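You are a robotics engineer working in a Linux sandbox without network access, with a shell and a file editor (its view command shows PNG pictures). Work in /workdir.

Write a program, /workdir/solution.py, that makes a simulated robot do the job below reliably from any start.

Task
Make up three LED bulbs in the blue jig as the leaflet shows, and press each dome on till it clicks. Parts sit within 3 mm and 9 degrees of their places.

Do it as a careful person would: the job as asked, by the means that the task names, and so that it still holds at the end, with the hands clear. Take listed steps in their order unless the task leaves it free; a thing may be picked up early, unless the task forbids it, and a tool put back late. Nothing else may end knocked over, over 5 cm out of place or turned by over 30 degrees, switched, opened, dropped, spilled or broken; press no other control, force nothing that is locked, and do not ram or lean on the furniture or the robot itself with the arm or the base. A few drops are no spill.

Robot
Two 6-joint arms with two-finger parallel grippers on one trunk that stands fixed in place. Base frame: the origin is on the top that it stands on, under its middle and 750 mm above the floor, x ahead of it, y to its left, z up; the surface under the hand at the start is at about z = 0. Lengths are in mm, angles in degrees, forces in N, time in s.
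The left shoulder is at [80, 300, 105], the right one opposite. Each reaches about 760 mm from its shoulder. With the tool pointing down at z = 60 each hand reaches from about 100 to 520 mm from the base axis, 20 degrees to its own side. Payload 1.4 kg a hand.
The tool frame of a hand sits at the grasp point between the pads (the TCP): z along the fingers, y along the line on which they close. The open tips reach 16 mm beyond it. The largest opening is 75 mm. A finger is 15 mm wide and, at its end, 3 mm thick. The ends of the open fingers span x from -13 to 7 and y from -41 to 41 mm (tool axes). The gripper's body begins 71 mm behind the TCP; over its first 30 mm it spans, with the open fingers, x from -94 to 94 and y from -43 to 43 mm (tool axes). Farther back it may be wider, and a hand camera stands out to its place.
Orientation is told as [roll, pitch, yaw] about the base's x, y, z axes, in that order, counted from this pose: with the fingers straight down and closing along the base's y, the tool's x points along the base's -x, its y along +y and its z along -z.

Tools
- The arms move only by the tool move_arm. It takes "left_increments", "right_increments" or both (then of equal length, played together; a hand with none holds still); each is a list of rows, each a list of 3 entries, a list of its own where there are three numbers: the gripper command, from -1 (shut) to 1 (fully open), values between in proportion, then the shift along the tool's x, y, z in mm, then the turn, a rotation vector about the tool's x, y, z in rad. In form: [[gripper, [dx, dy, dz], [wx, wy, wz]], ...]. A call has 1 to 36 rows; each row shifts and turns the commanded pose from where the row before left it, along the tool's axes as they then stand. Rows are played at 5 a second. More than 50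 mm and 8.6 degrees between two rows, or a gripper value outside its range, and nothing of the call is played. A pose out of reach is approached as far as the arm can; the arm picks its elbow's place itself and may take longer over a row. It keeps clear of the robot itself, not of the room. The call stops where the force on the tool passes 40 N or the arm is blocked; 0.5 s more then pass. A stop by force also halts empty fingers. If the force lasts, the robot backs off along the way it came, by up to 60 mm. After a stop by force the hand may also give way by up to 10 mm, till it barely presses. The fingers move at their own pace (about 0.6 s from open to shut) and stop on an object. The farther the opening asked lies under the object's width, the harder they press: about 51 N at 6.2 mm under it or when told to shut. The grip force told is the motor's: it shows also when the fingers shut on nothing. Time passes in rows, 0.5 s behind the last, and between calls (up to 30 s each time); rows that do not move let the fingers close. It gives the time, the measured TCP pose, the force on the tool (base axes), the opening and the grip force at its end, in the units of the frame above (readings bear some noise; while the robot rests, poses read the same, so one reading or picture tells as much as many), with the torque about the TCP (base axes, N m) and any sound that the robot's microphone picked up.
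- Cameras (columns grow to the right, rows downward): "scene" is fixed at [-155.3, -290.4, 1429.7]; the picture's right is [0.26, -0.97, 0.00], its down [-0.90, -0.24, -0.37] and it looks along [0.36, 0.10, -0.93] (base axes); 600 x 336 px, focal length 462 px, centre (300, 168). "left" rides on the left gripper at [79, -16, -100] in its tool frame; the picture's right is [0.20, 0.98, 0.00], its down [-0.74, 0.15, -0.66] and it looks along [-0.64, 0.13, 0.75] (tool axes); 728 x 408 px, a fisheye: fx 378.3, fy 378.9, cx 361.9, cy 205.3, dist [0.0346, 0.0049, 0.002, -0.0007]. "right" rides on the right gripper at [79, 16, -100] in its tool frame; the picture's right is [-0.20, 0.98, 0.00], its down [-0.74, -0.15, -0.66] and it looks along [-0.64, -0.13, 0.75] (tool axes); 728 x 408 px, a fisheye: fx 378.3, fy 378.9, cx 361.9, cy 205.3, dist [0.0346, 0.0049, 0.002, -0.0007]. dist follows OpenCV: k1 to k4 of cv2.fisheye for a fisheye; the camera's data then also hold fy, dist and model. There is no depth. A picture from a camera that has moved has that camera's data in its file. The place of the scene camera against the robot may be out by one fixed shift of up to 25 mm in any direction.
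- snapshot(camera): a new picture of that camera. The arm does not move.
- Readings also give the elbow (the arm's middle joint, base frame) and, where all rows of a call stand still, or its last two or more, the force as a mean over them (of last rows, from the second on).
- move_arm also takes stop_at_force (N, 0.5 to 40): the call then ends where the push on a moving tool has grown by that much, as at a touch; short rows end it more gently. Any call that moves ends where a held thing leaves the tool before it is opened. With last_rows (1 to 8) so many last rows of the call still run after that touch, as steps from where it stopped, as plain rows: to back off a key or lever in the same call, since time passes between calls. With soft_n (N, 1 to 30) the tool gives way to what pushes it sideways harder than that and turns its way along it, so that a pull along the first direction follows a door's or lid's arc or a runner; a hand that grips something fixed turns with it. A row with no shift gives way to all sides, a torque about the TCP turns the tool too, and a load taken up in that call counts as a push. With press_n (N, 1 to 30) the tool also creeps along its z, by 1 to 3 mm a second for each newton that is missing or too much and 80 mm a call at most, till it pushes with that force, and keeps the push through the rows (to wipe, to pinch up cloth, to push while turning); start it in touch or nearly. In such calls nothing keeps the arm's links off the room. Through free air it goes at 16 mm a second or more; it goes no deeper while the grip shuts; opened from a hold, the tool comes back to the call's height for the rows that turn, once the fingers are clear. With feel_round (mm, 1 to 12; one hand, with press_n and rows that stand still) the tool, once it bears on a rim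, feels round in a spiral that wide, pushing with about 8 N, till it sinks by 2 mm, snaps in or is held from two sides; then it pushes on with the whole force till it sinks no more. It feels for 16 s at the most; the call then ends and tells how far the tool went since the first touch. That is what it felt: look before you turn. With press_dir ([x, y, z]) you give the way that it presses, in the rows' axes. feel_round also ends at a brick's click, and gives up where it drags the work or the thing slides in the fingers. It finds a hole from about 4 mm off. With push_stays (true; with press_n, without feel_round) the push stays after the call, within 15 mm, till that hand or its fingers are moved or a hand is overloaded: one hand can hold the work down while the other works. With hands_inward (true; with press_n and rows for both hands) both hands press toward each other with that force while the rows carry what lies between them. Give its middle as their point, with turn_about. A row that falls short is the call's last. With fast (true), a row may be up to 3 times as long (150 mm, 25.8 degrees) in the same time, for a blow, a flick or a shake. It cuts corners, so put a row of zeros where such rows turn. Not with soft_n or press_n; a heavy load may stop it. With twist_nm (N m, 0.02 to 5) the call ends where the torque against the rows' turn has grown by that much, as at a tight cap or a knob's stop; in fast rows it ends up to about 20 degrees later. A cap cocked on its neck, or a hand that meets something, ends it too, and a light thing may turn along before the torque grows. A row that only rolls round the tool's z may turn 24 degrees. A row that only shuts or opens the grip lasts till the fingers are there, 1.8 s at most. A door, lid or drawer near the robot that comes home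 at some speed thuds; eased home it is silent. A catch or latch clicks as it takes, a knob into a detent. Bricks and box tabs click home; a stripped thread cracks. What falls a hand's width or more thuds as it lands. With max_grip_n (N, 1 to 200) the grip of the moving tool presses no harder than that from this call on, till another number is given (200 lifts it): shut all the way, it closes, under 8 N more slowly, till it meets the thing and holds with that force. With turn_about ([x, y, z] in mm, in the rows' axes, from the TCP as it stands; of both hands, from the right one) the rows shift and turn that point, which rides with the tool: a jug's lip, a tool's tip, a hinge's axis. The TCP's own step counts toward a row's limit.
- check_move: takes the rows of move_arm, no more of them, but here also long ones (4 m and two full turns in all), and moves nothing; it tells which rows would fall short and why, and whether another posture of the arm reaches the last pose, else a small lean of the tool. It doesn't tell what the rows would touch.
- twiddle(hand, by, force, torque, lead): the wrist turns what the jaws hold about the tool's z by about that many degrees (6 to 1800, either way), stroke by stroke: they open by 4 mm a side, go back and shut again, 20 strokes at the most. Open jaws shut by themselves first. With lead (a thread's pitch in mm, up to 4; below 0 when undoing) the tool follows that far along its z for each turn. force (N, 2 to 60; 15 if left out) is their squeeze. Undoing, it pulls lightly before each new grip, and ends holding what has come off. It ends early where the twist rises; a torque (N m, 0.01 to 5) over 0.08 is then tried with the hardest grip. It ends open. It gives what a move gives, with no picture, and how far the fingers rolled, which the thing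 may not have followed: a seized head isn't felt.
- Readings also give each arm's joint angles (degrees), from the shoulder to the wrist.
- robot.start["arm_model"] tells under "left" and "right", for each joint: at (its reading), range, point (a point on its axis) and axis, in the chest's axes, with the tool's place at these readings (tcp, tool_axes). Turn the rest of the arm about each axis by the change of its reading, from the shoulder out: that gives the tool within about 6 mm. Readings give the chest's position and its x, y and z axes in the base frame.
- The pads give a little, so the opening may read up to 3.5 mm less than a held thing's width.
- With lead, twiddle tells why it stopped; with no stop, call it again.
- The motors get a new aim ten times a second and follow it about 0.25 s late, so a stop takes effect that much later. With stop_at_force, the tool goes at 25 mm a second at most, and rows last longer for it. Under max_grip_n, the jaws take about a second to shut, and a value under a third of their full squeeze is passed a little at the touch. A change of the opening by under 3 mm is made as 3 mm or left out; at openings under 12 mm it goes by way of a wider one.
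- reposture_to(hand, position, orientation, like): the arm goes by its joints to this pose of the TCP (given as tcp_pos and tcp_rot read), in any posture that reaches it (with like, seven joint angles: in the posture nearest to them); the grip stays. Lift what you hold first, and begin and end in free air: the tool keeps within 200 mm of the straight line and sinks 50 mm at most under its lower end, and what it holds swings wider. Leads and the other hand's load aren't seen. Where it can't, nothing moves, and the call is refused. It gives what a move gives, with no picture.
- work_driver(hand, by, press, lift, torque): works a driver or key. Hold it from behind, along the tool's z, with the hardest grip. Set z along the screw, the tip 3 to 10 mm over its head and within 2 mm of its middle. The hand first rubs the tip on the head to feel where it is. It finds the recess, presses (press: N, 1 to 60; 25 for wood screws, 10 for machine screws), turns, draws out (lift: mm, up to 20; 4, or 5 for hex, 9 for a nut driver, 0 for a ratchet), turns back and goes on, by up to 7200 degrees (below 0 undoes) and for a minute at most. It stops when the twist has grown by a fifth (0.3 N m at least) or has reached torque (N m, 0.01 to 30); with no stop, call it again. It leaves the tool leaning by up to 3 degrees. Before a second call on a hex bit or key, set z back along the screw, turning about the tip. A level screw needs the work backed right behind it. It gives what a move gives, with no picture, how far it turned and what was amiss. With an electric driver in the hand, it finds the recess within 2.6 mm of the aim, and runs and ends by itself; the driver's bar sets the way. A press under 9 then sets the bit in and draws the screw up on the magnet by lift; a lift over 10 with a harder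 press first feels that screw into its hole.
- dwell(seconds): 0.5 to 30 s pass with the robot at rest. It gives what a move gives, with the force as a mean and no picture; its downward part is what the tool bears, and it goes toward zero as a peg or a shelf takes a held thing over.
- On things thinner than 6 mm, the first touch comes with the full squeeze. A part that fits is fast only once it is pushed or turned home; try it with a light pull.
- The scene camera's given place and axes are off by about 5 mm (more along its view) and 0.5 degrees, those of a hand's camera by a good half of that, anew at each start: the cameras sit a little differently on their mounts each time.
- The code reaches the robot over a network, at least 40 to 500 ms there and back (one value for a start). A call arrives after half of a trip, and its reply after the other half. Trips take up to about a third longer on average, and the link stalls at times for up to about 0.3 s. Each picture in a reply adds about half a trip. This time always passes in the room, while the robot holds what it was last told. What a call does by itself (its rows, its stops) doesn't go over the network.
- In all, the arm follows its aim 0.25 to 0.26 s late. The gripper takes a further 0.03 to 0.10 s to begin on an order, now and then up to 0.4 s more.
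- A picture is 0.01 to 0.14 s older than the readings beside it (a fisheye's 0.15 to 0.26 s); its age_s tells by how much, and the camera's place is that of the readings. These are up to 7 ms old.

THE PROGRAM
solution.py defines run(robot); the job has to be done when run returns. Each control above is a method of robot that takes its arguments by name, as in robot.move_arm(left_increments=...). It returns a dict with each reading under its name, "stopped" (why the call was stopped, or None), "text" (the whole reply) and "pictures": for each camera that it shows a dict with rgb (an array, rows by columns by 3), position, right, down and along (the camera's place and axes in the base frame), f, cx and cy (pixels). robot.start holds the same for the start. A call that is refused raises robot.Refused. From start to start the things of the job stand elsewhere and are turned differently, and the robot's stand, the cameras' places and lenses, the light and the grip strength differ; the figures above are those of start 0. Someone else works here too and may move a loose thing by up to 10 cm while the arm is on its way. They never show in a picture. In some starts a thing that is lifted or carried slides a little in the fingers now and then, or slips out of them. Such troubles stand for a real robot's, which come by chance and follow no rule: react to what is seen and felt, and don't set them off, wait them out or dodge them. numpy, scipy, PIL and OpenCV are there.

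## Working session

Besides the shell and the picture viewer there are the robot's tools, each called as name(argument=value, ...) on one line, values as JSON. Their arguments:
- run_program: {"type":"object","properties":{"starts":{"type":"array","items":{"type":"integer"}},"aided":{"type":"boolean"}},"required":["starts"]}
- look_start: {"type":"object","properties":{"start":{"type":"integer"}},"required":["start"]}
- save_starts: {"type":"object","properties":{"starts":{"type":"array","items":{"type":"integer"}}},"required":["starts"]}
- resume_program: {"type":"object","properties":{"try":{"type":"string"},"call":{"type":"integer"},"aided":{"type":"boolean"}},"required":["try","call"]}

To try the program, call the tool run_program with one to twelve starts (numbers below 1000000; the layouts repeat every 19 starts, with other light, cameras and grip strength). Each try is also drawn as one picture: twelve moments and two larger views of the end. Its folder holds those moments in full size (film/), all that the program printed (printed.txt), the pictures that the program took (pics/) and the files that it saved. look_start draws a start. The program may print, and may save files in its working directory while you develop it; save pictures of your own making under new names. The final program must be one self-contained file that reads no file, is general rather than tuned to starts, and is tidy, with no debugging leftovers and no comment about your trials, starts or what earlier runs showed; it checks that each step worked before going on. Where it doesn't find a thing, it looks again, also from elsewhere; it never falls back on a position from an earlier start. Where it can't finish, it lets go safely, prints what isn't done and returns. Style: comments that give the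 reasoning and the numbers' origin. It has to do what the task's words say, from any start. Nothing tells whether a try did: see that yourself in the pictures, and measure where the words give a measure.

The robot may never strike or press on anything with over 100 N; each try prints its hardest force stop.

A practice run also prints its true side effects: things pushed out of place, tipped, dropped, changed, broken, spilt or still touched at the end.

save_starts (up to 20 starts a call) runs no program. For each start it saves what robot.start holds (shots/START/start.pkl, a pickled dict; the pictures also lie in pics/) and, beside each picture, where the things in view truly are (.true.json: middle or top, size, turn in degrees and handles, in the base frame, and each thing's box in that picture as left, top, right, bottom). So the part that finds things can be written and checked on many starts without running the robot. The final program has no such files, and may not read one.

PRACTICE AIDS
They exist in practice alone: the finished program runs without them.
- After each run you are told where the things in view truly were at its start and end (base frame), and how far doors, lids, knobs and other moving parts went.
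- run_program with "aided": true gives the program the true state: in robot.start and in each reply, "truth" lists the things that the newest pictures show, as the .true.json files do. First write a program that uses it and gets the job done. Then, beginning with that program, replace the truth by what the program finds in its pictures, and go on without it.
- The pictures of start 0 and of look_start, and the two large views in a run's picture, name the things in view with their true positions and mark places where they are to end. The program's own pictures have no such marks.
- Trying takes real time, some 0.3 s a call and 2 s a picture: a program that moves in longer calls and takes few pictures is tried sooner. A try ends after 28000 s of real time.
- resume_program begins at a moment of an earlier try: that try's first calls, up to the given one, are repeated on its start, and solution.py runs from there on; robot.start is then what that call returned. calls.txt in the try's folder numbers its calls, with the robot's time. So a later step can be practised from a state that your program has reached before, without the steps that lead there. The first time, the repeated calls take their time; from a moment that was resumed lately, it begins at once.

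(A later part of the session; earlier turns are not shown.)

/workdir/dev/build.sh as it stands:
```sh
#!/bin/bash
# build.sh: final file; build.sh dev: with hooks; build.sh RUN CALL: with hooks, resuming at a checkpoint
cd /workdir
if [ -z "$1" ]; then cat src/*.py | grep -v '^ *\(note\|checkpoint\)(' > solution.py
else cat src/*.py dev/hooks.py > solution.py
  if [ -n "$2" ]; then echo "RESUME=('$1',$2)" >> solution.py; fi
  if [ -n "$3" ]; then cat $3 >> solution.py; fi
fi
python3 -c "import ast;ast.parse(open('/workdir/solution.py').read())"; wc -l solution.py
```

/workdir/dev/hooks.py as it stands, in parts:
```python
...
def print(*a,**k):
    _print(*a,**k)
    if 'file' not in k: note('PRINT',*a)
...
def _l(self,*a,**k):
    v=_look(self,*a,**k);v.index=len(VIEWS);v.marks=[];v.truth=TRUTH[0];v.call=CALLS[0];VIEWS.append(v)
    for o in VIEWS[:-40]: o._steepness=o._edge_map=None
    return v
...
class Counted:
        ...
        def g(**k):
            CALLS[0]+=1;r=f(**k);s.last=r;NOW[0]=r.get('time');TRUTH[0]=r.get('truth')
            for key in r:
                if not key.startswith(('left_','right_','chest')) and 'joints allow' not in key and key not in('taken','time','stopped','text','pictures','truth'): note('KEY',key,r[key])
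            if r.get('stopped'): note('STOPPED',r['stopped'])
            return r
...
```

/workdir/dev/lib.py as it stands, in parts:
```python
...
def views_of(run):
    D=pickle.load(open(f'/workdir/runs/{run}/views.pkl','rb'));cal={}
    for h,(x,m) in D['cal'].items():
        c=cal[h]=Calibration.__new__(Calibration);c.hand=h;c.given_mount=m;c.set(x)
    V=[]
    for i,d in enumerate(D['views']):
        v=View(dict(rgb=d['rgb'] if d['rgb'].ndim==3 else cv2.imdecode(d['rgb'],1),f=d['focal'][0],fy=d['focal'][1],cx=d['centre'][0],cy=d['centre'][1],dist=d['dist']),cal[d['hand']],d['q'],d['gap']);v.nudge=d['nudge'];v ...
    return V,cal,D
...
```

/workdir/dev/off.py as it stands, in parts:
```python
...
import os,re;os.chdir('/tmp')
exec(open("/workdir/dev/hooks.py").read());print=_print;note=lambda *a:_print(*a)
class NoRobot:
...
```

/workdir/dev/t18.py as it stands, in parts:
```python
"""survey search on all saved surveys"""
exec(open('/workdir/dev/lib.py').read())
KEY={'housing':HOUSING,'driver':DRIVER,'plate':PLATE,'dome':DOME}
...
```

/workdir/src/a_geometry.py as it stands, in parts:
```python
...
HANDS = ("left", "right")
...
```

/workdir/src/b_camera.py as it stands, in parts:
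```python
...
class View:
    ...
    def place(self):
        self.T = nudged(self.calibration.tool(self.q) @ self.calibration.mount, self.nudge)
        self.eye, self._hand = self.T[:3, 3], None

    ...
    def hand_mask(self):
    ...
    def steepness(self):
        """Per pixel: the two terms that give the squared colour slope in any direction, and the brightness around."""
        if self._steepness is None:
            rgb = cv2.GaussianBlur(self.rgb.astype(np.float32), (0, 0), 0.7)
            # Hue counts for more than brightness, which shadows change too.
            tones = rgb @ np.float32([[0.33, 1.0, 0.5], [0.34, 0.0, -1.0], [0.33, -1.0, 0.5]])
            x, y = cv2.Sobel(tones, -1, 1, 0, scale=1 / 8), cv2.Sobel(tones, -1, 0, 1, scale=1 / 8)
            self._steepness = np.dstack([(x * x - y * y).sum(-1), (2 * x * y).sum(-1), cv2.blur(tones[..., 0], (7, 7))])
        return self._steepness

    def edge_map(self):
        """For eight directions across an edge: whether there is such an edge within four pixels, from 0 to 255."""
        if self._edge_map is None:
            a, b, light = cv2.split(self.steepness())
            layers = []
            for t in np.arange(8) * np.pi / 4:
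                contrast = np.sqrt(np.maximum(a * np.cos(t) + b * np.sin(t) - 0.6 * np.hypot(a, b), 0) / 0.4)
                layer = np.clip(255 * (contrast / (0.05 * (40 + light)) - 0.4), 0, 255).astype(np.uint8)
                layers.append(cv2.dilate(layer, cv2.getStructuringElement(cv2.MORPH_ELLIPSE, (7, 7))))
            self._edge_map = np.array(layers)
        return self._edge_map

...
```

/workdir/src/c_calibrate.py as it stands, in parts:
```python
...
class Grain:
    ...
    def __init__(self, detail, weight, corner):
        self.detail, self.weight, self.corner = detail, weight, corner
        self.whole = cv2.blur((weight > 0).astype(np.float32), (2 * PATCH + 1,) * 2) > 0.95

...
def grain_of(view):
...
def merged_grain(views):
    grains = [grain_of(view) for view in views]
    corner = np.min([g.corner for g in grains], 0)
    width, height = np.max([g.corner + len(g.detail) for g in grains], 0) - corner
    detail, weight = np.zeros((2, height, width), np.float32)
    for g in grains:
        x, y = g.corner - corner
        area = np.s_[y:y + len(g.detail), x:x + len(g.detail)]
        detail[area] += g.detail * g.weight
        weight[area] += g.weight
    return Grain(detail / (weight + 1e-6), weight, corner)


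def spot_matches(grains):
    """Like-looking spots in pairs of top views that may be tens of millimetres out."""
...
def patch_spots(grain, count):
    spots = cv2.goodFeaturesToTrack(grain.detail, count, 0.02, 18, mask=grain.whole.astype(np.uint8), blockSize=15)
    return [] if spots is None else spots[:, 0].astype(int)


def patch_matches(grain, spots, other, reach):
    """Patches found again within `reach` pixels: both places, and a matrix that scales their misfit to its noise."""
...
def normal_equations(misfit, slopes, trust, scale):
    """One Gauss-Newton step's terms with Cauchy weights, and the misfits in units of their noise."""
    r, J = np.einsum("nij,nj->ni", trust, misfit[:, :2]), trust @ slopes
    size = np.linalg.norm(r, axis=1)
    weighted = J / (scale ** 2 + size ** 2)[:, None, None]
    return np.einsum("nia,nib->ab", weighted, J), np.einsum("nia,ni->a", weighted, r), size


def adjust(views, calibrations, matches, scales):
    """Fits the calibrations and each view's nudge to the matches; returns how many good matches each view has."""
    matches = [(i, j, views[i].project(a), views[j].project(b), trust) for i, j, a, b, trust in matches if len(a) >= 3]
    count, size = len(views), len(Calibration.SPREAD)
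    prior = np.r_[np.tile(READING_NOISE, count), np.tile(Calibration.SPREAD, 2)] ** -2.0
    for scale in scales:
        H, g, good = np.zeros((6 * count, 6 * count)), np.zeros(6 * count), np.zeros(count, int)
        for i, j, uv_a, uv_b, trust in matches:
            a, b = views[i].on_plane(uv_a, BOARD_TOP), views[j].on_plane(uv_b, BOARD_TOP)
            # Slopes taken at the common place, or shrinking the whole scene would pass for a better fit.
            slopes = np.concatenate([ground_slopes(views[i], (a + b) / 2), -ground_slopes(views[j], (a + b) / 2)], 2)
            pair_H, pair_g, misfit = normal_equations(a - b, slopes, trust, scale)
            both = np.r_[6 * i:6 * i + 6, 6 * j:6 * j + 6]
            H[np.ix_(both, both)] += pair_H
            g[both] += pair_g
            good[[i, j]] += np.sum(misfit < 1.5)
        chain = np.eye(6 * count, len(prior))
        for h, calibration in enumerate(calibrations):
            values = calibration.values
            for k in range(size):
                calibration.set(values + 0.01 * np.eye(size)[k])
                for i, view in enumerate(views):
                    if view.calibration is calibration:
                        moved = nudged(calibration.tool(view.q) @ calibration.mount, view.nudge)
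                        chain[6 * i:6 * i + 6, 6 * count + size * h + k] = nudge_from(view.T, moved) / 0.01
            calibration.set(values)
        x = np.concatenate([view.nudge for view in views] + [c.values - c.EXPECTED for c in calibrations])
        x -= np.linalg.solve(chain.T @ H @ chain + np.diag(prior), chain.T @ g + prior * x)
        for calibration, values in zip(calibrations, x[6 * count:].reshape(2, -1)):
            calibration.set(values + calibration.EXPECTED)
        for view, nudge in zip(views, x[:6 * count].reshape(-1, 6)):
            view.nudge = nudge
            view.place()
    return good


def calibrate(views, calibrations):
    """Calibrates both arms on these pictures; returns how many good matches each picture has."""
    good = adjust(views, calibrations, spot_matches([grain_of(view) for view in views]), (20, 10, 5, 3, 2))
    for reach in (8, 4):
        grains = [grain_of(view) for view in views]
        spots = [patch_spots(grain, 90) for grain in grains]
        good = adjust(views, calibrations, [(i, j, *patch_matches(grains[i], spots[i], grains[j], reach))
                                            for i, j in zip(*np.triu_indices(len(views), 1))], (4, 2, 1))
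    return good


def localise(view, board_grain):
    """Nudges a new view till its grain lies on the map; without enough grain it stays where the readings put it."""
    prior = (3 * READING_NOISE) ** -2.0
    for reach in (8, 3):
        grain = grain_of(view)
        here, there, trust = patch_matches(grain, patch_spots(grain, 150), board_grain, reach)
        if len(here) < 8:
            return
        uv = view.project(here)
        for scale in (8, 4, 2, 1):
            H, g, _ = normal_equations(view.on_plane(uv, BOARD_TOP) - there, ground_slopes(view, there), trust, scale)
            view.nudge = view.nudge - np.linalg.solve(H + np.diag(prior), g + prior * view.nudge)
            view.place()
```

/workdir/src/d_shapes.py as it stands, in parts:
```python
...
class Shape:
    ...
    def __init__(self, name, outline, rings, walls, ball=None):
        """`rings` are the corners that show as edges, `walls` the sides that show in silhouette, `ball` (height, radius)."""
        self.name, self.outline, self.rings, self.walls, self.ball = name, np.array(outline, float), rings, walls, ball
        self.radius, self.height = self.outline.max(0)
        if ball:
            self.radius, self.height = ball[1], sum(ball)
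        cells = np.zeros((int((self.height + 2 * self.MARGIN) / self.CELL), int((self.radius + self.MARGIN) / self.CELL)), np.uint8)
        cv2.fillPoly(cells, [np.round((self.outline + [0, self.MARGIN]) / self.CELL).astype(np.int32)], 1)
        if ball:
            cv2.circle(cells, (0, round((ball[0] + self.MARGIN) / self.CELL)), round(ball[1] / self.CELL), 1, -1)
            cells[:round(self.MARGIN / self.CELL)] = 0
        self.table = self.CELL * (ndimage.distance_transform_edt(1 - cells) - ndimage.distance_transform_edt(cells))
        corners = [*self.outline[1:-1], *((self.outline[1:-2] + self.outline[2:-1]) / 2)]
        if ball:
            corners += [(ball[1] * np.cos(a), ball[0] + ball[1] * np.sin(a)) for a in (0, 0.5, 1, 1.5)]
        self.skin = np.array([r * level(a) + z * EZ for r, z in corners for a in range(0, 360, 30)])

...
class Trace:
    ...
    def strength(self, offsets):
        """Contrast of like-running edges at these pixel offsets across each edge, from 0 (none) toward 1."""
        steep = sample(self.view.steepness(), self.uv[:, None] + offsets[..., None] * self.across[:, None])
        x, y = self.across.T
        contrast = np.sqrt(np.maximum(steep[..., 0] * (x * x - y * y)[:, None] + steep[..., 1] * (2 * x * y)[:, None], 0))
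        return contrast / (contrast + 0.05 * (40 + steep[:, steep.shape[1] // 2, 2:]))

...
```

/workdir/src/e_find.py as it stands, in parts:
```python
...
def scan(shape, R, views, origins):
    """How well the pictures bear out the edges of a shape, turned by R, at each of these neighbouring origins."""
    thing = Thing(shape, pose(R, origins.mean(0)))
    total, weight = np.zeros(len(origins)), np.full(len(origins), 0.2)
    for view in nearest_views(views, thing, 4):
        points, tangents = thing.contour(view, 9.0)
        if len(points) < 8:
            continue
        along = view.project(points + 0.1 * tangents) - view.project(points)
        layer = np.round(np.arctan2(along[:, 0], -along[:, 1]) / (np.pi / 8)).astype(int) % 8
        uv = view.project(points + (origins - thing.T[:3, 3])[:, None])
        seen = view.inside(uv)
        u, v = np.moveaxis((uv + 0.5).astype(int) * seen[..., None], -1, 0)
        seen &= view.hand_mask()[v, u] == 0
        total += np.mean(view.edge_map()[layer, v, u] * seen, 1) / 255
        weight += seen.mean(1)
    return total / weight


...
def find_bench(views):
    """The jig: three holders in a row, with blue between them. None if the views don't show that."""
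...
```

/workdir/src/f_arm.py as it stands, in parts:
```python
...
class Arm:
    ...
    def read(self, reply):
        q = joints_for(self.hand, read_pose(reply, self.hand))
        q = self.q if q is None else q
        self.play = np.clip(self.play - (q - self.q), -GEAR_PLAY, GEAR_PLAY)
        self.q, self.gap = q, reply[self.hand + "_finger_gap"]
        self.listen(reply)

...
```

```bash
cd /workdir && python3 - <<'EOF'
def sub(f,a,b):
    s=open(f).read();assert s.count(a)==1,(f,a,s.count(a));open(f,'w').write(s.replace(a,b))
B='src/b_camera.py';C='src/c_calibrate.py';D='src/d_shapes.py';E='src/e_find.py'
sub(B,'''            self._steepness = np.dstack([(x * x - y * y).sum(-1), (2 * x * y).sum(-1), cv2.blur(tones[..., 0], (7, 7))])
''','''            terms = np.dstack([(x * x - y * y).sum(-1), (2 * x * y).sum(-1), cv2.blur(tones[..., 0], (7, 7))])
            self._steepness = np.clip(np.round(terms), -32767, 32767).astype(np.int16)  # dozens of views are kept at once
''')
sub(B,'''        """For eight directions across an edge: whether there is such an edge within four pixels, from 0 to 255."""''',
'''        """For eight directions across an edge, at half size: whether there is such an edge within four pixels, from 0 to 255."""''')
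sub(B,'''cv2.split(self.steepness())''','''cv2.split(self.steepness().astype(np.float32))''')
sub(B,'''cv2.MORPH_ELLIPSE, (7, 7))))
            self._edge_map''','''cv2.MORPH_ELLIPSE, (7, 7)))[::2, ::2])
            self._edge_map''')
sub(E,'''        u, v = np.moveaxis((uv + 0.5).astype(int) * seen[..., None], -1, 0)
        seen &= view.hand_mask()[v, u] == 0
''','''        u, v = np.moveaxis((uv / 2 + 0.5).astype(int) * seen[..., None], -1, 0)
        seen &= view.hand_mask()[2 * v, 2 * u] == 0
''')
sub(D,'''        self.table = self.CELL * (ndimage.distance_transform_edt(1 - cells) - ndimage.distance_transform_edt(cells))
''','''        outside, inside = (cv2.distanceTransform(side, cv2.DIST_L2, cv2.DIST_MASK_PRECISE) for side in (1 - cells, cells))
        self.table = self.CELL * (outside - inside)
''')
sub(D,'''offsets[..., None] * self.across[:, None])
''','''offsets[..., None] * self.across[:, None]).astype(float)
''')
sub(C,'''        self.detail, self.weight, self.corner = detail, weight, corner
''','''        x, y, width, height = cv2.boundingRect(cv2.dilate((weight > 0).astype(np.uint8), np.ones((25, 25), np.uint8)))
        area = np.s_[y:y + max(height, 1), x:x + max(width, 1)]
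        self.detail, self.weight, self.corner = detail[area].copy(), weight[area].astype(np.float16), corner + (x, y)
''')
sub(C,'''        self.whole = cv2.blur((weight > 0)''','''        self.whole = cv2.blur((weight[area] > 0)''')
sub(C,'''np.max([g.corner + len(g.detail) for g in grains], 0) - corner''','''np.max([g.corner + g.detail.shape[::-1] for g in grains], 0) - corner''')
sub(C,'''np.s_[y:y + len(g.detail), x:x + len(g.detail)]''','''np.s_[y:y + g.detail.shape[0], x:x + g.detail.shape[1]]''')
sub(C,'''def calibrate(views, calibrations):
    """Calibrates both arms on these pictures; returns how many good matches each picture has."""
    good = adjust(views, calibrations, spot_matches([grain_of(view) for view in views]), (20, 10, 5, 3, 2))
    for reach in (8, 4):
        grains = [grain_of(view) for view in views]
        spots = [patch_spots(grain, 90) for grain in grains]
        good = adjust(views, calibrations, [(i, j, *patch_matches(grains[i], spots[i], grains[j], reach))
                                            for i, j in zip(*np.triu_indices(len(views), 1))], (4, 2, 1))
    return good
''','''def close_matches(grains, reach):
    for i, grain in enumerate(grains):
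        spots = patch_spots(grain, 90)
        for j in range(i + 1, len(grains)):
            yield i, j, *patch_matches(grain, spots, grains[j], reach)


def calibrate(views, calibrations):
    """Calibrates both arms on these pictures, first coarsely and then finely."""
    adjust(views, calibrations, spot_matches([grain_of(view) for view in views]), (20, 10, 5, 3, 2))
    for reach in (8, 4):
        adjust(views, calibrations, close_matches([grain_of(view) for view in views], reach), (4, 2, 1))
''')
sub(C,'''"""Fits the calibrations and each view's nudge to the matches; returns how many good matches each view has."""''','''"""Fits the calibrations and each view's nudge to the matches."""''')
sub(C,'''        H, g, good = np.zeros((6 * count, 6 * count)), np.zeros(6 * count), np.zeros(count, int)''','''        H, g = np.zeros((6 * count, 6 * count)), np.zeros(6 * count)''')
sub(C,'''pair_H, pair_g, misfit = normal''','''pair_H, pair_g = normal''')
sub(C,'''            good[[i, j]] += np.sum(misfit < 1.5)
''','')
sub(C,'''            view.place()
    return good
''','''            view.place()
''')
sub(C,'''    """One Gauss-Newton step's terms with Cauchy weights, and the misfits in units of their noise."""''','''    """One Gauss-Newton step's terms, with Cauchy weights."""''')
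sub(C,'''    size = np.linalg.norm(r, axis=1)
    weighted = J / (scale ** 2 + size ** 2)[:, None, None]
    return np.einsum("nia,nib->ab", weighted, J), np.einsum("nia,ni->a", weighted, r), size''','''    weighted = J / (scale ** 2 + np.sum(r ** 2, 1))[:, None, None]
    return np.einsum("nia,nib->ab", weighted, J), np.einsum("nia,ni->a", weighted, r)''')
sub(C,'''H, g, _ = normal''','''H, g = normal''')
s=open('dev/hooks.py').read();open('dev/hooks.py','w').write(s.replace("for o in VIEWS[:-40]: o._steepness=o._edge_map=None","for o in VIEWS[:-30]: o._steepness=o._edge_map=None;o._masks={}"))
EOF
grep -n ndimage src/*.py; python3 dev/t32.py; python3 -c "
import resource,numpy;print(resource.getrusage(0).ru_maxrss//1024)
import cv2;print(resource.getrusage(0).ru_maxrss//1024)
from scipy import ndimage;print(resource.getrusage(0).ru_maxrss//1024)"
```

```text
src/a_geometry.py:5:from scipy import ndimage
src/e_find.py:229:    score = ndimage.gaussian_filter1d(total.reshape(2, -1).sum(0), 1.2, mode="wrap")
import peak 90 now 90 cpu 1
views peak 188 now 138 cpu 1
calibrate peak 233 now 192 cpu 20
bench peak 233 now 231 cpu 23
grain peak 253 now 235 cpu 23
housing peak 253 now 237 cpu 30
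driver board peak 253 now 246 cpu 31
lamp plate peak 253 now 246 cpu 33
dome peak 253 now 246 cpu 36
housing peak 253 now 247 cpu 72
[('ho', np.float64(0.82)), ('ho', np.float64(0.78)), ('ho', np.float64(0.76)), ('dr', np.float64(0.89)), ('dr', np.float64(0.87)), ('dr', np.float64(0.85)), ('la', np.float64(0.86)), ('la', np.float64(0.84)), ('la', np.float64(0.81)), ('do', np.float64(0.83)), ('do', np.float64(0.8)), ('do', np.float64(0.79))]
27
42
74
```

```bash
cd /workdir && python3 - <<'EOF'
def sub(f,a,b):
    s=open(f).read();assert s.count(a)==1,(f,a,s.count(a));open(f,'w').write(s.replace(a,b))
sub('src/a_geometry.py','from scipy import ndimage\n','')
sub('src/e_find.py','''    score = ndimage.gaussian_filter1d(total.reshape(2, -1).sum(0), 1.2, mode="wrap")
''','''    both = total.reshape(2, -1).sum(0)
    score = sum(np.roll(both, k) * np.exp(-k * k / 3) for k in range(-3, 4)) / 3.06  # smoothed over a pin's width
''')
EOF
cat > dev/t33.py <<'EOF'
exec(open('/workdir/dev/lib.py').read())
V,cal,D=views_of('033_start30');g=merged_grain(V[:25]);print(g.detail.shape)
for i in (26,30,40,60):
    v=V[i];n=v.nudge.copy();v.nudge=np.zeros(6);v.place();localise(v,g);print(n,v.nudge-n)
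v=V[30];v.rgb=v.rgb*0;gg=grain_of(v);print(gg.detail.shape,patch_spots(gg,10));localise(v,g)
print(list(spot_matches([gg,gg,grain_of(V[1])])),[len(m[2]) for m in close_matches([gg,grain_of(V[0]),gg,grain_of(V[1])],8)]);merged_grain([v,V[0]])
calibrate([v,v],[cal[h] for h in HANDS]);print(find_bench([v]))
EOF
python3 dev/t33.py; python3 dev/t18.py 032_start34 032_start31 | cut -c1-400
```

```text
(1121, 538)
[ 0.11 -0.06  0.09 -0.12  0.11  0.07] [-0.  0. -0. -0. -0. -0.]
[ 0.22 -0.19  0.11 -0.05 -0.14 -0.02] [-0. -0.  0. -0. -0. -0.]
[ 0.47 -0.13 -0.   -0.05  0.15 -0.07] [ 0.  0.  0. -0.  0. -0.]
[-0.05 -0.24 -0.15 -0.02 -0.02 -0.13] [-0. -0. -0.  0. -0.  0.]
(1, 1) []
032_start34 91s ho t0 0.72 | ho t0 0.66 | dr t0 0.84 | dr t1 0.79 | dr t1 0.73 | la t0 0.83 | la t0 0.82 | la t0 0.80 | do t1 0.83 | do t0 0.80 | do t1 0.79 | ho t72 0.95 
   MISSED []
032_start31 89s ho t1 0.88 | ho t0 0.86 | ho t0 0.77 | dr t0 0.88 | dr t1 0.80 | la t0 0.85 | la t0 0.85 | la t0 0.81 | do t2 0.86 | do t1 0.79 | do t1 0.78 | dr t115 0.80 
   MISSED []Traceback (most recent call last):
  File "/workdir/dev/t33.py", line 6, in <module>
    print(list(spot_matches([gg,gg,grain_of(V[1])])),[len(m[2]) for m in close_matches([gg,grain_of(V[0]),gg,grain_of(V[1])],8)]);merged_grain([v,V[0]])
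          ~~~~^^^^^^^^^^^^^^^^^^^^^^^^^^^^^^^^^^^^^^
  File "/workdir/src/c_calibrate.py", line 62, in spot_matches
    spots, words = sift.compute(picture, [cv2.KeyPoint(x, y, max(size, 4.0), 0) for (x, y), size in spots.items()])
                   ~~~~~~~~~~~~^^^^^^^^^^^^^^^^^^^^^^^^^^^^^^^^^^^^^^^^^^^^^^^^^^^^^^^^^^^^^^^^^^^^^^^^^^^^^^^^^^^^
cv2.error: vector::_M_default_append
```

```bash
cd /workdir && sed -i 's/y + max(height, 1), x:x + max(width, 1)/y + max(height, 64), x:x + max(width, 64)/' src/c_calibrate.py && python3 dev/t33.py | tail -3; dev/build.sh dev; rm -rf runs/033_start{26,28,29,32,33,35,38,39,41,43,46}
```

```text
(64, 64) []
[] [0, 0, 0, 0, 50, 0]
None
1870 solution.py
```

run_program(starts=[41,26,28,29,32,33,35,46], aided=true)

```text
start 41: the program ran to its end; ended at 987 s after 416 calls; force stops 0; side effects: none; picture: runs/034_start41/film.png
truly, at the start (base frame, mm): bulb housing middle [158.0, 211.0, 45.0], turned -121.0 degrees; green driver board middle [419.0, -99.0, 26.0], turned 95.0 degrees; yellow-dotted lamp plate middle [254.0, -350.0, 26.0], turned -90.0 degrees; bulb housing middle [174.0, -125.0, 45.0], turned -150.0 degrees; green driver board middle [337.0, 275.0, 26.0], turned -155.0 degrees; yellow-dotted lamp plate middle [254.0, -425.0, 26.0], turned -90.0 degrees; bulb housing middle [198.0, 71.0, 45.0], turned 26.0 degrees; green driver board middle [430.0, 257.0, 26.0], turned -61.0 degrees; yellow-dotted lamp plate middle [254.0, -500.0, 26.0], turned -90.0 degrees; opal dome middle [399.0, -280.0, 35.0], turned 132.0 degrees; opal dome middle [159.0, -385.0, 35.0], turned 65.0 degrees; opal dome middle [175.0, -262.0, 35.0], turned -10.0 degrees; bulb job board middle [309.0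, -140.0, 19.0], turned -90.0 degrees; blue bulb jig middle [264.0, -140.0, 35.0], turned -90.0 degrees; bulb leaflet middle [577.0, -145.0, 133.0], turned -91.0 degrees
truly, at the end (base frame, mm): bulb housing middle [264.0, -235.0, 73.0], turned 93.0 degrees; green driver board middle [265.0, -235.0, 94.0], turned 57.0 degrees; yellow-dotted lamp plate middle [264.0, -235.0, 99.0], turned -12.0 degrees; bulb housing middle [264.0, -45.0, 73.0], turned -91.0 degrees; green driver board middle [264.0, -45.0, 94.0], turned 143.0 degrees; yellow-dotted lamp plate middle [263.0, -140.0, 99.0], turned -35.0 degrees; bulb housing middle [264.0, -140.0, 73.0], turned -87.0 degrees; green driver board middle [263.0, -140.0, 94.0], turned -120.0 degrees; yellow-dotted lamp plate middle [264.0, -45.0, 99.0], turned 28.0 degrees; opal dome middle [264.0, -45.0, 123.0], turned 147.0 degrees; opal dome middle [264.0, -140.0, 123.0], turned 50.0 degrees; opal dome middle [264.0, -235.0, 123.0], turned -10.0 degrees; blue bulb jig middle [264.0, -140.0, 35.0], turned -90.0 degrees; bulb job board middle [309.0, -140.0, 19.0], turned -90.0 degrees; bulb leaflet middle [577.0, -145.0, 133.0], turned -91.0 degrees
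Setback: the lamp plate did not go in

start 26: the program ran to its end; ended at 647 s after 294 calls; force stops 0; side effects: none; picture: runs/034_start26/film.png
truly, at the start (base frame, mm): bulb housing middle [220.0, -47.0, 45.0], turned -158.0 degrees; green driver board middle [458.0, -21.0, 26.0], turned -16.0 degrees; yellow-dotted lamp plate middle [304.0, -400.0, 26.0], turned -90.0 degrees; bulb housing middle [216.0, 38.0, 45.0], turned 100.0 degrees; green driver board middle [440.0, 230.0, 26.0], turned 119.0 degrees; yellow-dotted lamp plate middle [304.0, -475.0, 26.0], turned -90.0 degrees; bulb housing middle [221.0, 183.0, 45.0], turned 55.0 degrees; green driver board middle [378.0, 170.0, 26.0], turned -99.0 degrees; yellow-dotted lamp plate middle [304.0, -550.0, 26.0], turned -90.0 degrees; opal dome middle [444.0, -276.0, 35.0], turned -133.0 degrees; opal dome middle [503.0, -545.0, 35.0], turned 113.0 degrees; opal dome middle [211.0, -531.0, 35.0], turned -29.0 degrees; blue bulb jig middle [314.0, -190.0, 35.0], turned -90.0 degrees; bulb job board middle [359.0, -190.0, 19.0], turned -90.0 degrees; new armature middle [219.0, -910.0, 78.0], turned -90.0 degrees; wooden armature block middle [219.0, -910.0, 12.0], turned -90.0 degrees
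truly, at the end (base frame, mm): bulb housing middle [314.0, -285.0, 73.0], turned 88.0 degrees; green driver board middle [313.0, -190.0, 94.0], turned -63.0 degrees; yellow-dotted lamp plate middle [314.0, -96.0, 99.0], turned -23.0 degrees; bulb housing middle [314.0, -190.0, 73.0], turned 91.0 degrees; green driver board middle [314.0, -96.0, 94.0], turned 68.0 degrees; yellow-dotted lamp plate middle [313.0, -190.0, 99.0], turned -48.0 degrees; bulb housing middle [314.0, -95.0, 73.0], turned 88.0 degrees; yellow-dotted lamp plate middle [314.0, -285.0, 99.0], turned -45.0 degrees; opal dome middle [314.0, -190.0, 123.0], turned -162.0 degrees; opal dome middle [314.0, -285.0, 123.0], turned 144.0 degrees; opal dome middle [314.0, -95.0, 123.0], turned 62.0 degrees; blue bulb jig middle [314.0, -190.0, 35.0], turned -90.0 degrees; bulb job board middle [359.0, -190.0, 19.0], turned -90.0 degrees; bulb leaflet middle [626.0, -142.0, 133.0], turned -89.0 degrees

start 28: the program ran to its end; ended at 693 s after 321 calls; force stops 0; side effects: none; picture: runs/034_start28/film.png
truly, at the start (base frame, mm): bulb housing middle [345.0, 369.0, 45.0], turned 104.0 degrees; green driver board middle [423.0, 105.0, 26.0], turned -110.0 degrees; yellow-dotted lamp plate middle [304.0, -250.0, 26.0], turned -90.0 degrees; bulb housing middle [234.0, 139.0, 45.0], turned 0.0 degrees; green driver board middle [238.0, -36.0, 26.0], turned 163.0 degrees; yellow-dotted lamp plate middle [304.0, -325.0, 26.0], turned -90.0 degrees; bulb housing middle [466.0, 337.0, 45.0], turned 89.0 degrees; green driver board middle [505.0, 204.0, 26.0], turned -96.0 degrees; yellow-dotted lamp plate middle [304.0, -400.0, 26.0], turned -90.0 degrees; opal dome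 middle [433.0, -171.0, 35.0], turned 33.0 degrees; opal dome middle [341.0, -493.0, 31.0], turned 50.0 degrees; opal dome middle [506.0, -326.0, 35.0], turned 81.0 degrees; bulb job board middle [359.0, -40.0, 19.0], turned -90.0 degrees; blue bulb jig middle [314.0, -40.0, 35.0], turned -90.0 degrees; bulb leaflet middle [621.0, -40.0, 133.0], turned -90.0 degrees
truly, at the end (base frame, mm): bulb housing middle [314.0, 55.0, 73.0], turned 88.0 degrees; green driver board middle [314.0, 55.0, 94.0], turned -125.0 degrees; yellow-dotted lamp plate middle [314.0, 55.0, 99.0], turned -68.0 degrees; bulb housing middle [314.0, -135.0, 73.0], turned -87.0 degrees; green driver board middle [314.0, -135.0, 94.0], turned 178.0 degrees; yellow-dotted lamp plate middle [314.0, -41.0, 99.0], turned -45.0 degrees; bulb housing middle [314.0, -40.0, 73.0], turned 87.0 degrees; green driver board middle [314.0, -41.0, 94.0], turned -134.0 degrees; yellow-dotted lamp plate middle [314.0, -135.0, 99.0], turned -35.0 degrees; opal dome middle [314.0, -40.0, 123.0], turned 48.0 degrees; opal dome middle [314.0, 55.0, 123.0], turned 158.0 degrees; opal dome middle [314.0, -135.0, 123.0], turned 110.0 degrees; blue bulb jig middle [314.0, -40.0, 35.0], turned -90.0 degrees; bulb job board middle [359.0, -40.0, 19.0], turned -90.0 degrees

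start 29: the program ran to its end; ended at 774 s after 330 calls; force stops 0; side effects: none; picture: runs/034_start29/film.png
truly, at the start (base frame, mm): bulb housing middle [209.0, -15.0, 45.0], turned -55.0 degrees; green driver board middle [489.0, -25.0, 26.0], turned -31.0 degrees; yellow-dotted lamp plate middle [304.0, -300.0, 26.0], turned -90.0 degrees; bulb housing middle [253.0, 223.0, 45.0], turned 106.0 degrees; green driver board middle [336.0, 345.0, 26.0], turned -148.0 degrees; yellow-dotted lamp plate middle [304.0, -375.0, 26.0], turned -90.0 degrees; bulb housing middle [478.0, 217.0, 45.0], turned -133.0 degrees; green driver board middle [335.0, 177.0, 26.0], turned 10.0 degrees; yellow-dotted lamp plate middle [304.0, -450.0, 26.0], turned -90.0 degrees; opal dome middle [410.0, -221.0, 35.0], turned 113.0 degrees; opal dome middle [221.0, -193.0, 35.0], turned -19.0 degrees; opal dome middle [365.0, -550.0, 29.0], turned 95.0 degrees; bulb job board middle [359.0, -90.0, 19.0], turned -90.0 degrees; blue bulb jig middle [314.0, -90.0, 35.0], turned -90.0 degrees; bulb leaflet middle [621.0, -90.0, 133.0], turned -90.0 degrees
truly, at the end (base frame, mm): bulb housing middle [314.0, -185.0, 73.0], turned -90.0 degrees; green driver board middle [314.0, -185.0, 94.0], turned -78.0 degrees; yellow-dotted lamp plate middle [315.0, -90.0, 99.0], turned -61.0 degrees; bulb housing middle [314.0, 5.0, 73.0], turned 92.0 degrees; green driver board middle [314.0, 5.0, 94.0], turned 149.0 degrees; yellow-dotted lamp plate middle [314.0, -185.0, 99.0], turned -46.0 degrees; bulb housing middle [314.0, -90.0, 73.0], turned -91.0 degrees; green driver board middle [315.0, -90.0, 94.0], turned -19.0 degrees; yellow-dotted lamp plate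 middle [313.0, 5.0, 99.0], turned -22.0 degrees; opal dome middle [314.0, 5.0, 123.0], turned 81.0 degrees; opal dome middle [314.0, -90.0, 123.0], turned 10.0 degrees; opal dome middle [314.0, -185.0, 123.0], turned 159.0 degrees; blue bulb jig middle [314.0, -90.0, 35.0], turned -90.0 degrees; bulb job board middle [359.0, -90.0, 19.0], turned -90.0 degrees; bulb leaflet middle [621.0, -90.0, 133.0], turned -90.0 degrees

start 32: the program ran to its end; ended at 830 s after 346 calls; force stops 0; side effects: none; picture: runs/034_start32/film.png
truly, at the start (base frame, mm): bulb housing middle [392.0, 87.0, 45.0], turned 99.0 degrees; green driver board middle [444.0, -162.0, 26.0], turned -61.0 degrees; yellow-dotted lamp plate middle [304.0, -400.0, 26.0], turned -90.0 degrees; bulb housing middle [478.0, 119.0, 45.0], turned 169.0 degrees; green driver board middle [177.0, 152.0, 9.0], turned 122.0 degrees; yellow-dotted lamp plate middle [304.0, -475.0, 26.0], turned -90.0 degrees; bulb housing middle [278.0, 133.0, 45.0], turned 75.0 degrees; green driver board middle [461.0, 203.0, 26.0], turned -145.0 degrees; yellow-dotted lamp plate middle [304.0, -550.0, 26.0], turned -90.0 degrees; opal dome middle [409.0, -251.0, 35.0], turned -52.0 degrees; opal dome middle [350.0, -627.0, 35.0], turned 175.0 degrees; opal dome middle [489.0, -531.0, 35.0], turned 111.0 degrees; bulb job board middle [359.0, -190.0, 19.0], turned -90.0 degrees; blue bulb jig middle [314.0, -190.0, 35.0], turned -90.0 degrees; bulb leaflet middle [628.0, -158.0, 133.0], turned -90.0 degrees
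truly, at the end (base frame, mm): bulb housing middle [314.0, -190.0, 73.0], turned 93.0 degrees; yellow-dotted lamp plate middle [304.0, -400.0, 26.0], turned -90.0 degrees; bulb housing middle [314.0, -285.0, 73.0], turned 88.0 degrees; green driver board middle [177.0, 152.0, 9.0], turned 122.0 degrees; bulb housing middle [314.0, -95.0, 73.0], turned 93.0 degrees; opal dome middle [409.0, -251.0, 35.0], turned -52.0 degrees; opal dome middle [314.0, -190.0, 123.0], turned -109.0 degrees; opal dome middle [314.0, -95.0, 123.0], turned 171.0 degrees; blue bulb jig middle [314.0, -190.0, 35.0], turned -90.0 degrees; bulb job board middle [359.0, -190.0, 19.0], turned -90.0 degrees; bulb leaflet middle [628.0, -158.0, 133.0], turned -90.0 degrees
Setback: left hand out of reach, approached as far as the arm can
Setback: left hand out of reach, approached as far as the arm can
Setback: left hand out of reach, approached as far as the arm can
Setback: left hand out of reach, approached as far as the arm can
Setback: left hand out of reach, approached as far as the arm can
Setback: left hand out of reach, approached as far as the arm can
Setback: left hand out of reach, approached as far as the arm can
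Setback: left hand out of reach, approached as far as the arm can
Setback: left hand out of reach, approached as far as the arm can
Setback: left hand out of reach, approached as far as the arm can
Setback: left hand out of reach, approached as far as the arm can
Setback: left hand out of reach, approached as far as the arm can
Setback: left hand out of reach, approached as far as the arm can
Not done: the right bulb lacks its driver board, lamp plate, dome.

start 33: the program ran to its end; ended at 707 s after 321 calls; force stops 0; side effects: none; picture: runs/034_start33/film.png
truly, at the start (base frame, mm): bulb housing middle [227.0, -56.0, 45.0], turned 101.0 degrees; green driver board middle [411.0, -113.0, 26.0], turned -45.0 degrees; yellow-dotted lamp plate middle [304.0, -400.0, 26.0], turned -90.0 degrees; bulb housing middle [212.0, 187.0, 45.0], turned -178.0 degrees; yellow-dotted lamp plate middle [304.0, -475.0, 26.0], turned -90.0 degrees; bulb housing middle [293.0, 133.0, 45.0], turned -43.0 degrees; green driver board middle [434.0, 180.0, 26.0], turned 157.0 degrees; yellow-dotted lamp plate middle [304.0, -550.0, 26.0], turned -90.0 degrees; opal dome middle [433.0, -316.0, 35.0], turned -175.0 degrees; opal dome middle [208.0, -487.0, 35.0], turned -22.0 degrees; opal dome middle [450.0, -517.0, 35.0], turned -64.0 degrees; bulb job board middle [359.0, -190.0, 19.0], turned -90.0 degrees; blue bulb jig middle [314.0, -190.0, 35.0], turned -90.0 degrees; bulb leaflet middle [621.0, -190.0, 133.0], turned -90.0 degrees
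truly, at the end (base frame, mm): bulb housing middle [314.0, -95.0, 73.0], turned 88.0 degrees; green driver board middle [314.0, -190.0, 94.0], turned 34.0 degrees; yellow-dotted lamp plate middle [313.0, -190.0, 99.0], turned -37.0 degrees; bulb housing middle [314.0, -285.0, 73.0], turned 89.0 degrees; green driver board middle [314.0, -285.0, 94.0], turned -122.0 degrees; yellow-dotted lamp plate middle [314.0, -96.0, 99.0], turned -26.0 degrees; bulb housing middle [314.0, -190.0, 73.0], turned -91.0 degrees; green driver board middle [314.0, -95.0, 94.0], turned 108.0 degrees; yellow-dotted lamp plate middle [314.0, -285.0, 99.0], turned -44.0 degrees; opal dome middle [314.0, -190.0, 123.0], turned -174.0 degrees; opal dome middle [314.0, -95.0, 123.0], turned 69.0 degrees; opal dome middle [314.0, -285.0, 123.0], turned -33.0 degrees; blue bulb jig middle [314.0, -190.0, 35.0], turned -90.0 degrees; bulb job board middle [359.0, -190.0, 19.0], turned -90.0 degrees; bulb leaflet middle [621.0, -190.0, 133.0], turned -90.0 degrees

start 35: the program ran to its end; ended at 849 s after 377 calls; force stops 0; side effects: none; picture: runs/034_start35/film.png
truly, at the start (base frame, mm): bulb housing middle [215.0, 110.0, 45.0], turned 116.0 degrees; green driver board middle [454.0, -183.0, 26.0], turned -174.0 degrees; yellow-dotted lamp plate middle [304.0, -400.0, 26.0], turned -90.0 degrees; bulb housing middle [226.0, 283.0, 20.0], turned -166.0 degrees; green driver board middle [374.0, 218.0, 26.0], turned 180.0 degrees; yellow-dotted lamp plate middle [304.0, -475.0, 26.0], turned -90.0 degrees; bulb housing middle [210.0, -7.0, 45.0], turned -40.0 degrees; green driver board middle [485.0, 139.0, 26.0], turned 163.0 degrees; yellow-dotted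 lamp plate middle [304.0, -550.0, 26.0], turned -90.0 degrees; opal dome middle [456.0, -312.0, 35.0], turned -169.0 degrees; opal dome middle [212.0, -306.0, 35.0], turned 75.0 degrees; opal dome middle [211.0, -439.0, 35.0], turned 167.0 degrees; bulb job board middle [359.0, -190.0, 19.0], turned -90.0 degrees; blue bulb jig middle [314.0, -190.0, 35.0], turned -90.0 degrees; bulb leaflet middle [626.0, -234.0, 133.0], turned -89.0 degrees
truly, at the end (base frame, mm): bulb housing middle [314.0, -95.0, 73.0], turned 89.0 degrees; green driver board middle [314.0, -190.0, 94.0], turned -145.0 degrees; bulb housing middle [314.0, -285.0, 73.0], turned -91.0 degrees; green driver board middle [314.0, -95.0, 94.0], turned 131.0 degrees; bulb housing middle [314.0, -190.0, 73.0], turned -88.0 degrees; green driver board middle [313.0, -285.0, 94.0], turned 69.0 degrees; opal dome middle [314.0, -190.0, 123.0], turned -110.0 degrees; opal dome middle [314.0, -95.0, 123.0], turned -165.0 degrees; opal dome middle [314.0, -285.0, 123.0], turned -119.0 degrees; blue bulb jig middle [314.0, -190.0, 35.0], turned -90.0 degrees; bulb job board middle [359.0, -190.0, 19.0], turned -90.0 degrees; bulb leaflet middle [626.0, -234.0, 133.0], turned -89.0 degrees

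start 46: the program ran to its end; ended at 912 s after 363 calls; force stops 0; side effects: none; picture: runs/034_start46/film.png
truly, at the start (base frame, mm): bulb housing middle [388.0, 155.0, 45.0], turned -169.0 degrees; green driver board middle [415.0, -19.0, 26.0], turned 165.0 degrees; yellow-dotted lamp plate middle [304.0, -400.0, 26.0], turned -90.0 degrees; bulb housing middle [474.0, 119.0, 45.0], turned -157.0 degrees; green driver board middle [423.0, 46.0, 26.0], turned -82.0 degrees; yellow-dotted lamp plate middle [304.0, -475.0, 26.0], turned -90.0 degrees; bulb housing middle [268.0, 77.0, 45.0], turned 132.0 degrees; green driver board middle [316.0, 264.0, 19.0], turned 138.0 degrees; yellow-dotted lamp plate middle [304.0, -550.0, 26.0], turned -90.0 degrees; opal dome middle [417.0, -202.0, 35.0], turned 1.0 degrees; opal dome middle [366.0, -650.0, 29.0], turned -95.0 degrees; opal dome middle [487.0, -602.0, 35.0], turned 57.0 degrees; blue bulb jig middle [314.0, -190.0, 35.0], turned -90.0 degrees; bulb job board middle [359.0, -190.0, 19.0], turned -90.0 degrees; new armature middle [219.0, -910.0, 78.0], turned -90.0 degrees; wooden armature block middle [219.0, -910.0, 12.0], turned -90.0 degrees
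truly, at the end (base frame, mm): bulb housing middle [314.0, -95.0, 73.0], turned 91.0 degrees; green driver board middle [314.0, -189.0, 94.0], turned -180.0 degrees; yellow-dotted lamp plate middle [315.0, -95.0, 99.0], turned -35.0 degrees; bulb housing middle [314.0, -285.0, 73.0], turned 94.0 degrees; green driver board middle [314.0, -285.0, 94.0], turned -109.0 degrees; yellow-dotted lamp plate middle [313.0, -189.0, 99.0], turned -53.0 degrees; bulb housing middle [314.0, -190.0, 73.0], turned 88.0 degrees; green driver board middle [314.0, -95.0, 94.0], turned 44.0 degrees; yellow-dotted lamp plate middle [314.0, -285.0, 99.0], turned -46.0 degrees; opal dome middle [314.0, -190.0, 123.0], turned -75.0 degrees; opal dome middle [314.0, -95.0, 123.0], turned -12.0 degrees; opal dome middle [314.0, -285.0, 123.0], turned 101.0 degrees; blue bulb jig middle [314.0, -190.0, 35.0], turned -90.0 degrees; bulb job board middle [359.0, -190.0, 19.0], turned -90.0 degrees; bulb leaflet middle [630.0, -205.0, 133.0], turned -89.0 degrees
```

```bash
cd /workdir; python3 dev/brief.py 034_start32 135 260 | cut -c1-420 | head -40; grep -n "KEY" runs/034_start32/log.txt | head -4 | cut -c1-600; echo; python3 dev/brief.py 034_start41 200 345 | cut -c1-900
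```

```text
    gap8.8 v40 h(0.0,0.7,-0.7,-1°|0.78,0.78) n[0.17 -0.56] [0.67] 0(-1.2,1.8,21.8) 0(-0.1,1.8,12.3) 0(-0.1,2.0,3.7) 0(0.8,0.3,0.4) v41 insp 0.5 1.3 0.38
[152 v41] PLAN driver board right 4.94 lean 10 h 18.0 [438.56 -163.47 25.6] 0.78 -> [308.03 -191.11 80.] 0.0 
    v42 take[0.1 0.38 -0.32 0.38 0.14 0.] 0.72 gap8.8 v43 h(-0.3,-0.5,-0.0,-1°|0.87,0.87) n[0.61 0.34] [0.63] 0(-2.5,-0.6,23.3) 0(-1.7,0.1,16.1) 0(-2.6,-0.7,7.3) 0(-1.4,-0.5,0.5) v44 insp 0.68 0.69 0.73
[176 v44] PLAN driver board left 14.33 lean 80 h 18.0 [171.1 152.26 9.63] 115.42 -> [428.89 -83.8 22.03] 40.0 
    v45 take[0.01 0.34 0.02 -0.41 -1.42 0.89] 0.77
[180 v45] KEY left hand out of reach, approached as far as the arm can row 2 (row 2: the arm would meet the robot's body; short by 10.0 mm and 1.0 degrees) 
[180 v45] PRINT Setback: left hand out of reach, approached as far as the arm can 
[183 v45] PLAN driver board left 22.98 lean 80 h 18.0 [171.1 152.26 9.63] 115.42 -> [430.89 -132.92 22.03] 40.0 
    v46 take[0. 0.31 0.07 -0.35 -1.42 0.75] 0.75
[186 v46] KEY left hand out of reach, approached as far as the arm can row 2 (row 2: the arm would meet the robot's body; short by 10.0 mm and 1.0 degrees) 
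[186 v46] PRINT Setback: left hand out of reach, approached as far as the arm can 
[189 v46] PLAN driver board left 31.3 lean 80 h 18.0 [171.1 152.26 9.63] 115.42 -> [229.01 -33.34 22.03] 40.0 
    v47 take[0.05 0.41 0.05 -0.42 -1.35 0.9] 0.76
[192 v47] KEY left hand out of reach, approached as far as the arm can row 2 (row 2: the arm would meet the robot's body; short by 8.0 mm and 1.0 degrees) 
[192 v47] PRINT Setback: left hand out of reach, approached as far as the arm can 
[195 v47] PLAN driver board left 39.55 lean 80 h 18.0 [171.1 152.26 9.63] 115.42 -> [228.66 -183.34 22.03] 40.0 
    v48 take[0.03 0.37 0.05 -0.4 -1.48 0.86] 0.77
[198 v48] KEY left hand out of reach, approached as far as the arm can row 2 (row 2: the arm would meet the robot's body; short by 8.0 mm and 1.0 degrees) 
[198 v48] PRINT Setback: left hand out of reach, approached as far as the arm can 
[201 v48] PLAN driver board left 48.05 lean 80 h 18.0 [171.1 152.26 9.63] 115.42 -> [226.96 -134.73 22.03] 40.0 
    v49 take[0.13 0.35 0.03 -0.42 -1.3 0.9] 0.77
[204 v49] KEY left hand out of reach, approached as far as the arm can row 2 (row 2: the arm would meet the robot's body; short by 9.0 mm and 1.0 degrees) 
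[204 v49] PRINT Setback: left hand out of reach, approached as far as the arm can 
[207 v49] PLAN driver board left 56.1 lean 80 h 18.0 [171.1 152.26 9.63] 115.42 -> [228.89 -83.34 22.03] 40.0 
    v50 take[0.01 0.29 0.08 -0.3 -1.49 0.66] 0.71
[210 v50] KEY left hand out of reach, approached as far as the arm can row 2 (row 2: the arm would meet the robot's body; short by 9.0 mm and 1.0 degrees) 
[210 v50] PRINT Setback: left hand out of reach, approached as far as the arm can 
[213 v50] PLAN driver board left 64.23 lean 80 h 18.0 [171.1 152.26 9.63] 115.42 -> [433.28 -82.62 22.03] 40.0 
    v51 take[-0.01 0.41 0.04 -0.46 -1.37 1.] 0.75
[216 v51] KEY left hand out of reach, approached as far as the arm can row 2 (row 2: the arm would meet the robot's body; short by 7.0 mm and 1.0 degrees) 
[216 v51] PRINT Setback: left hand out of reach, approached as far as the arm can 
[219 v51] PLAN driver board left 72.87 lean 80 h 18.0 [171.1 152.26 9.63] 115.42 -> [233.39 -32.16 22.03] 40.0 
    v52 take[-0.01 0.38 0.02 -0.37 -1.36 0.8] 0.77
[222 v52] KEY left hand out of reach, approached as far as the arm can row 2 (row 2: the arm would meet the robot's body; short by 7.0 mm and 1.0 degrees) 
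[222 v52] PRINT Setback: left hand out of reach, approached as far as the arm can 
[225 v52] PLAN driver board left 83.04 lean 80 h 18.0 [171.1 152.26 9.63] 115.42 -> [224.8 -88.67 22.03] 40.0 
    v53 take[-0. 0.39 0.07 -0.37 -1.42 0.8] 0.72
[228 v53] KEY left hand out of reach, approached as far as the arm can row 2 (row 2: the arm would meet the robot's body; short by 8.0 mm and 1.0 degrees) 
[228 v53] PRINT Setback: left hand out of reach, approached as far as the arm can 
[231 v53] PLAN driver board left 91.36 lean 80 h 18.0 [171.1 152.26 9.63] 115.42 -> [225.45 -186.55 22.03] 40.0 
90:[180 v45] KEY left hand out of reach, approached as far as the arm can row 2 (row 2: the arm would meet the robot's body; short by 10.0 mm and 1.0 degrees)
94:[186 v46] KEY left hand out of reach, approached as far as the arm can row 2 (row 2: the arm would meet the robot's body; short by 10.0 mm and 1.0 degrees)
98:[192 v47] KEY left hand out of reach, approached as far as the arm can row 2 (row 2: the arm would meet the robot's body; short by 8.0 mm and 1.0 degrees)
102:[198 v48] KEY left hand out of reach, approached as far as the arm can row 2 (row 2: the arm would meet the robot's body; short by 8.0 mm and 1.0 degrees)

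    v49 h(-0.1,-0.0,-0.0,-1°|0.64,0.64) n[-0.64 -0.2] [0.7] 0(-0.8,-0.6,14.7) 0(-1.0,-0.8,7.2) 0(3.7,-1.1,5.3) 1(-0.1,-2.8,6.5) 2(2.0,-0.6,6.2) 2(3.7,0.1,5.4) 3(1.6,-2.2,6.2) 4(1.1,2.2,6.1) 5(3.5,1.1,6.1) 5(4.3,1.0,5.5) v50 h(-0.2,-0.0,0.1,-1°|0.65,0.63) n[0.14 -0.12] [0.67] 0(-1.1,-0.8,13.4) 0(-0.4,-0.9,6.7) 0(3.1,-1.0,5.0) 1(-0.3,-3.8,5.8) 2(2.1,-0.4,5.8) 3(2.1,-2.2,5.9) 4(0.1,1.5,6.7) 5(1.9,0.5,6.7) 5(4.0,1.0,5.5)
[237 v50] PRINT Setback: the lamp plate did not go in 
    v51 h(-0.1,0.1,-0.1,-1°|0.73,0.79)
[247 v52] spot lamp plate [257.18 -496.13 27.8] [257. -497. 26.] t0 0.75 
[251 v54] confirm lamp plate 0.77 [257.09 -496.66 26.05] 0.22 
[251 v54] PLAN lamp plate right 2.45 lean 20 h 9.3 [257.09 -496.66 26.05] 0.22 -> [262.28 -41.45 93.] 0.0 
    v55 take[0.1 -0.28 -0.27 -0.31 0.33 0.] 0.74 gap16.4 v56 h(-0.1,-0.6,0.4,-0°|0.71,0.67) n[0.05 0.75] [0.62] 0(-0.2,-1.3,11.1) 0(-0.1,-1.3,5.2) 0(0.5,0.6,0.3) v57 insp 0.55 0.65 2.13
[270 v57] PLAN lamp plate right 1.6 lean 10 h 9.3 [255.54 -421.5 25.99] 1.4 -> [263.17 -136.42 93.] 0.0 
    v58 take[0.07 0.08 0.06 1.02 0.03 -0.] 0.73 gap16.4 v59 h(0.2,-0.5,0.5,0°|0.76,0.75) n[-0.57 0.12] [0.67] 0(-0.7,-1.0,11.5) 0(-0.9,-1.1,3.2) 0(-0.7,-1.0,0.5) v60 insp 0.63 1.93 0.26
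[288 v60] PLAN lamp plate right 4.1 lean 10 h 9.3 [254.97 -346.6 25.89] 0.79 -> [263.94 -231.61 93.] 0.0 
    v61 take[0.03 0.2 -0.11 0.62 0.36 -0.] 0.73 gap16.4 v62 h(0.4,-0.5,0.2,-0°|0.77,0.77) n[0.81 0.34] [0.65] 0(-0.8,-0.6,14.4) 0(-0.2,-0.3,7.3) 0(3.7,-1.0,5.3) 1(1.5,-2.3,5.7) 2(2.1,1.3,5.5) 2(4.3,1.5,4.4) 3(2.9,-2.2,5.5) 4(2.4,1.4,5.0) 4(3.5,1.6,4.5) 5(3.8,2.6,5.0) v63 h(1.4,0.0,5.5,-2°|0.17,0.77) n[-0.2 -0.29] [0.67] 0(-0.4,-0.1,13.8) 0(-0.1,-0.2,7.1) 0(4.3,1.0,4.7) 1(-2.1,-0.4,2.2) v64 insp 0.59 1.62 0.51
[326 v64] PLAN dome right 12.96 lean -10 h 16.0 [160.29 -382.33 35.38] 1.1 -> [263.17 -136.42 100.] 0.0 
    v65 take[-0.2 -0.28 0.71 -0. 0. 0.] 0.87 gap55.6 v66 h(-0.3,-0.3,0.4,-0°|0.78,0.78) n[-0.5 0.48] [] 0(-0.5,-1.6,4.3) 0(0.3,0.1,2.2) p5 p8 p11 p14 p17 SNAP p20
```

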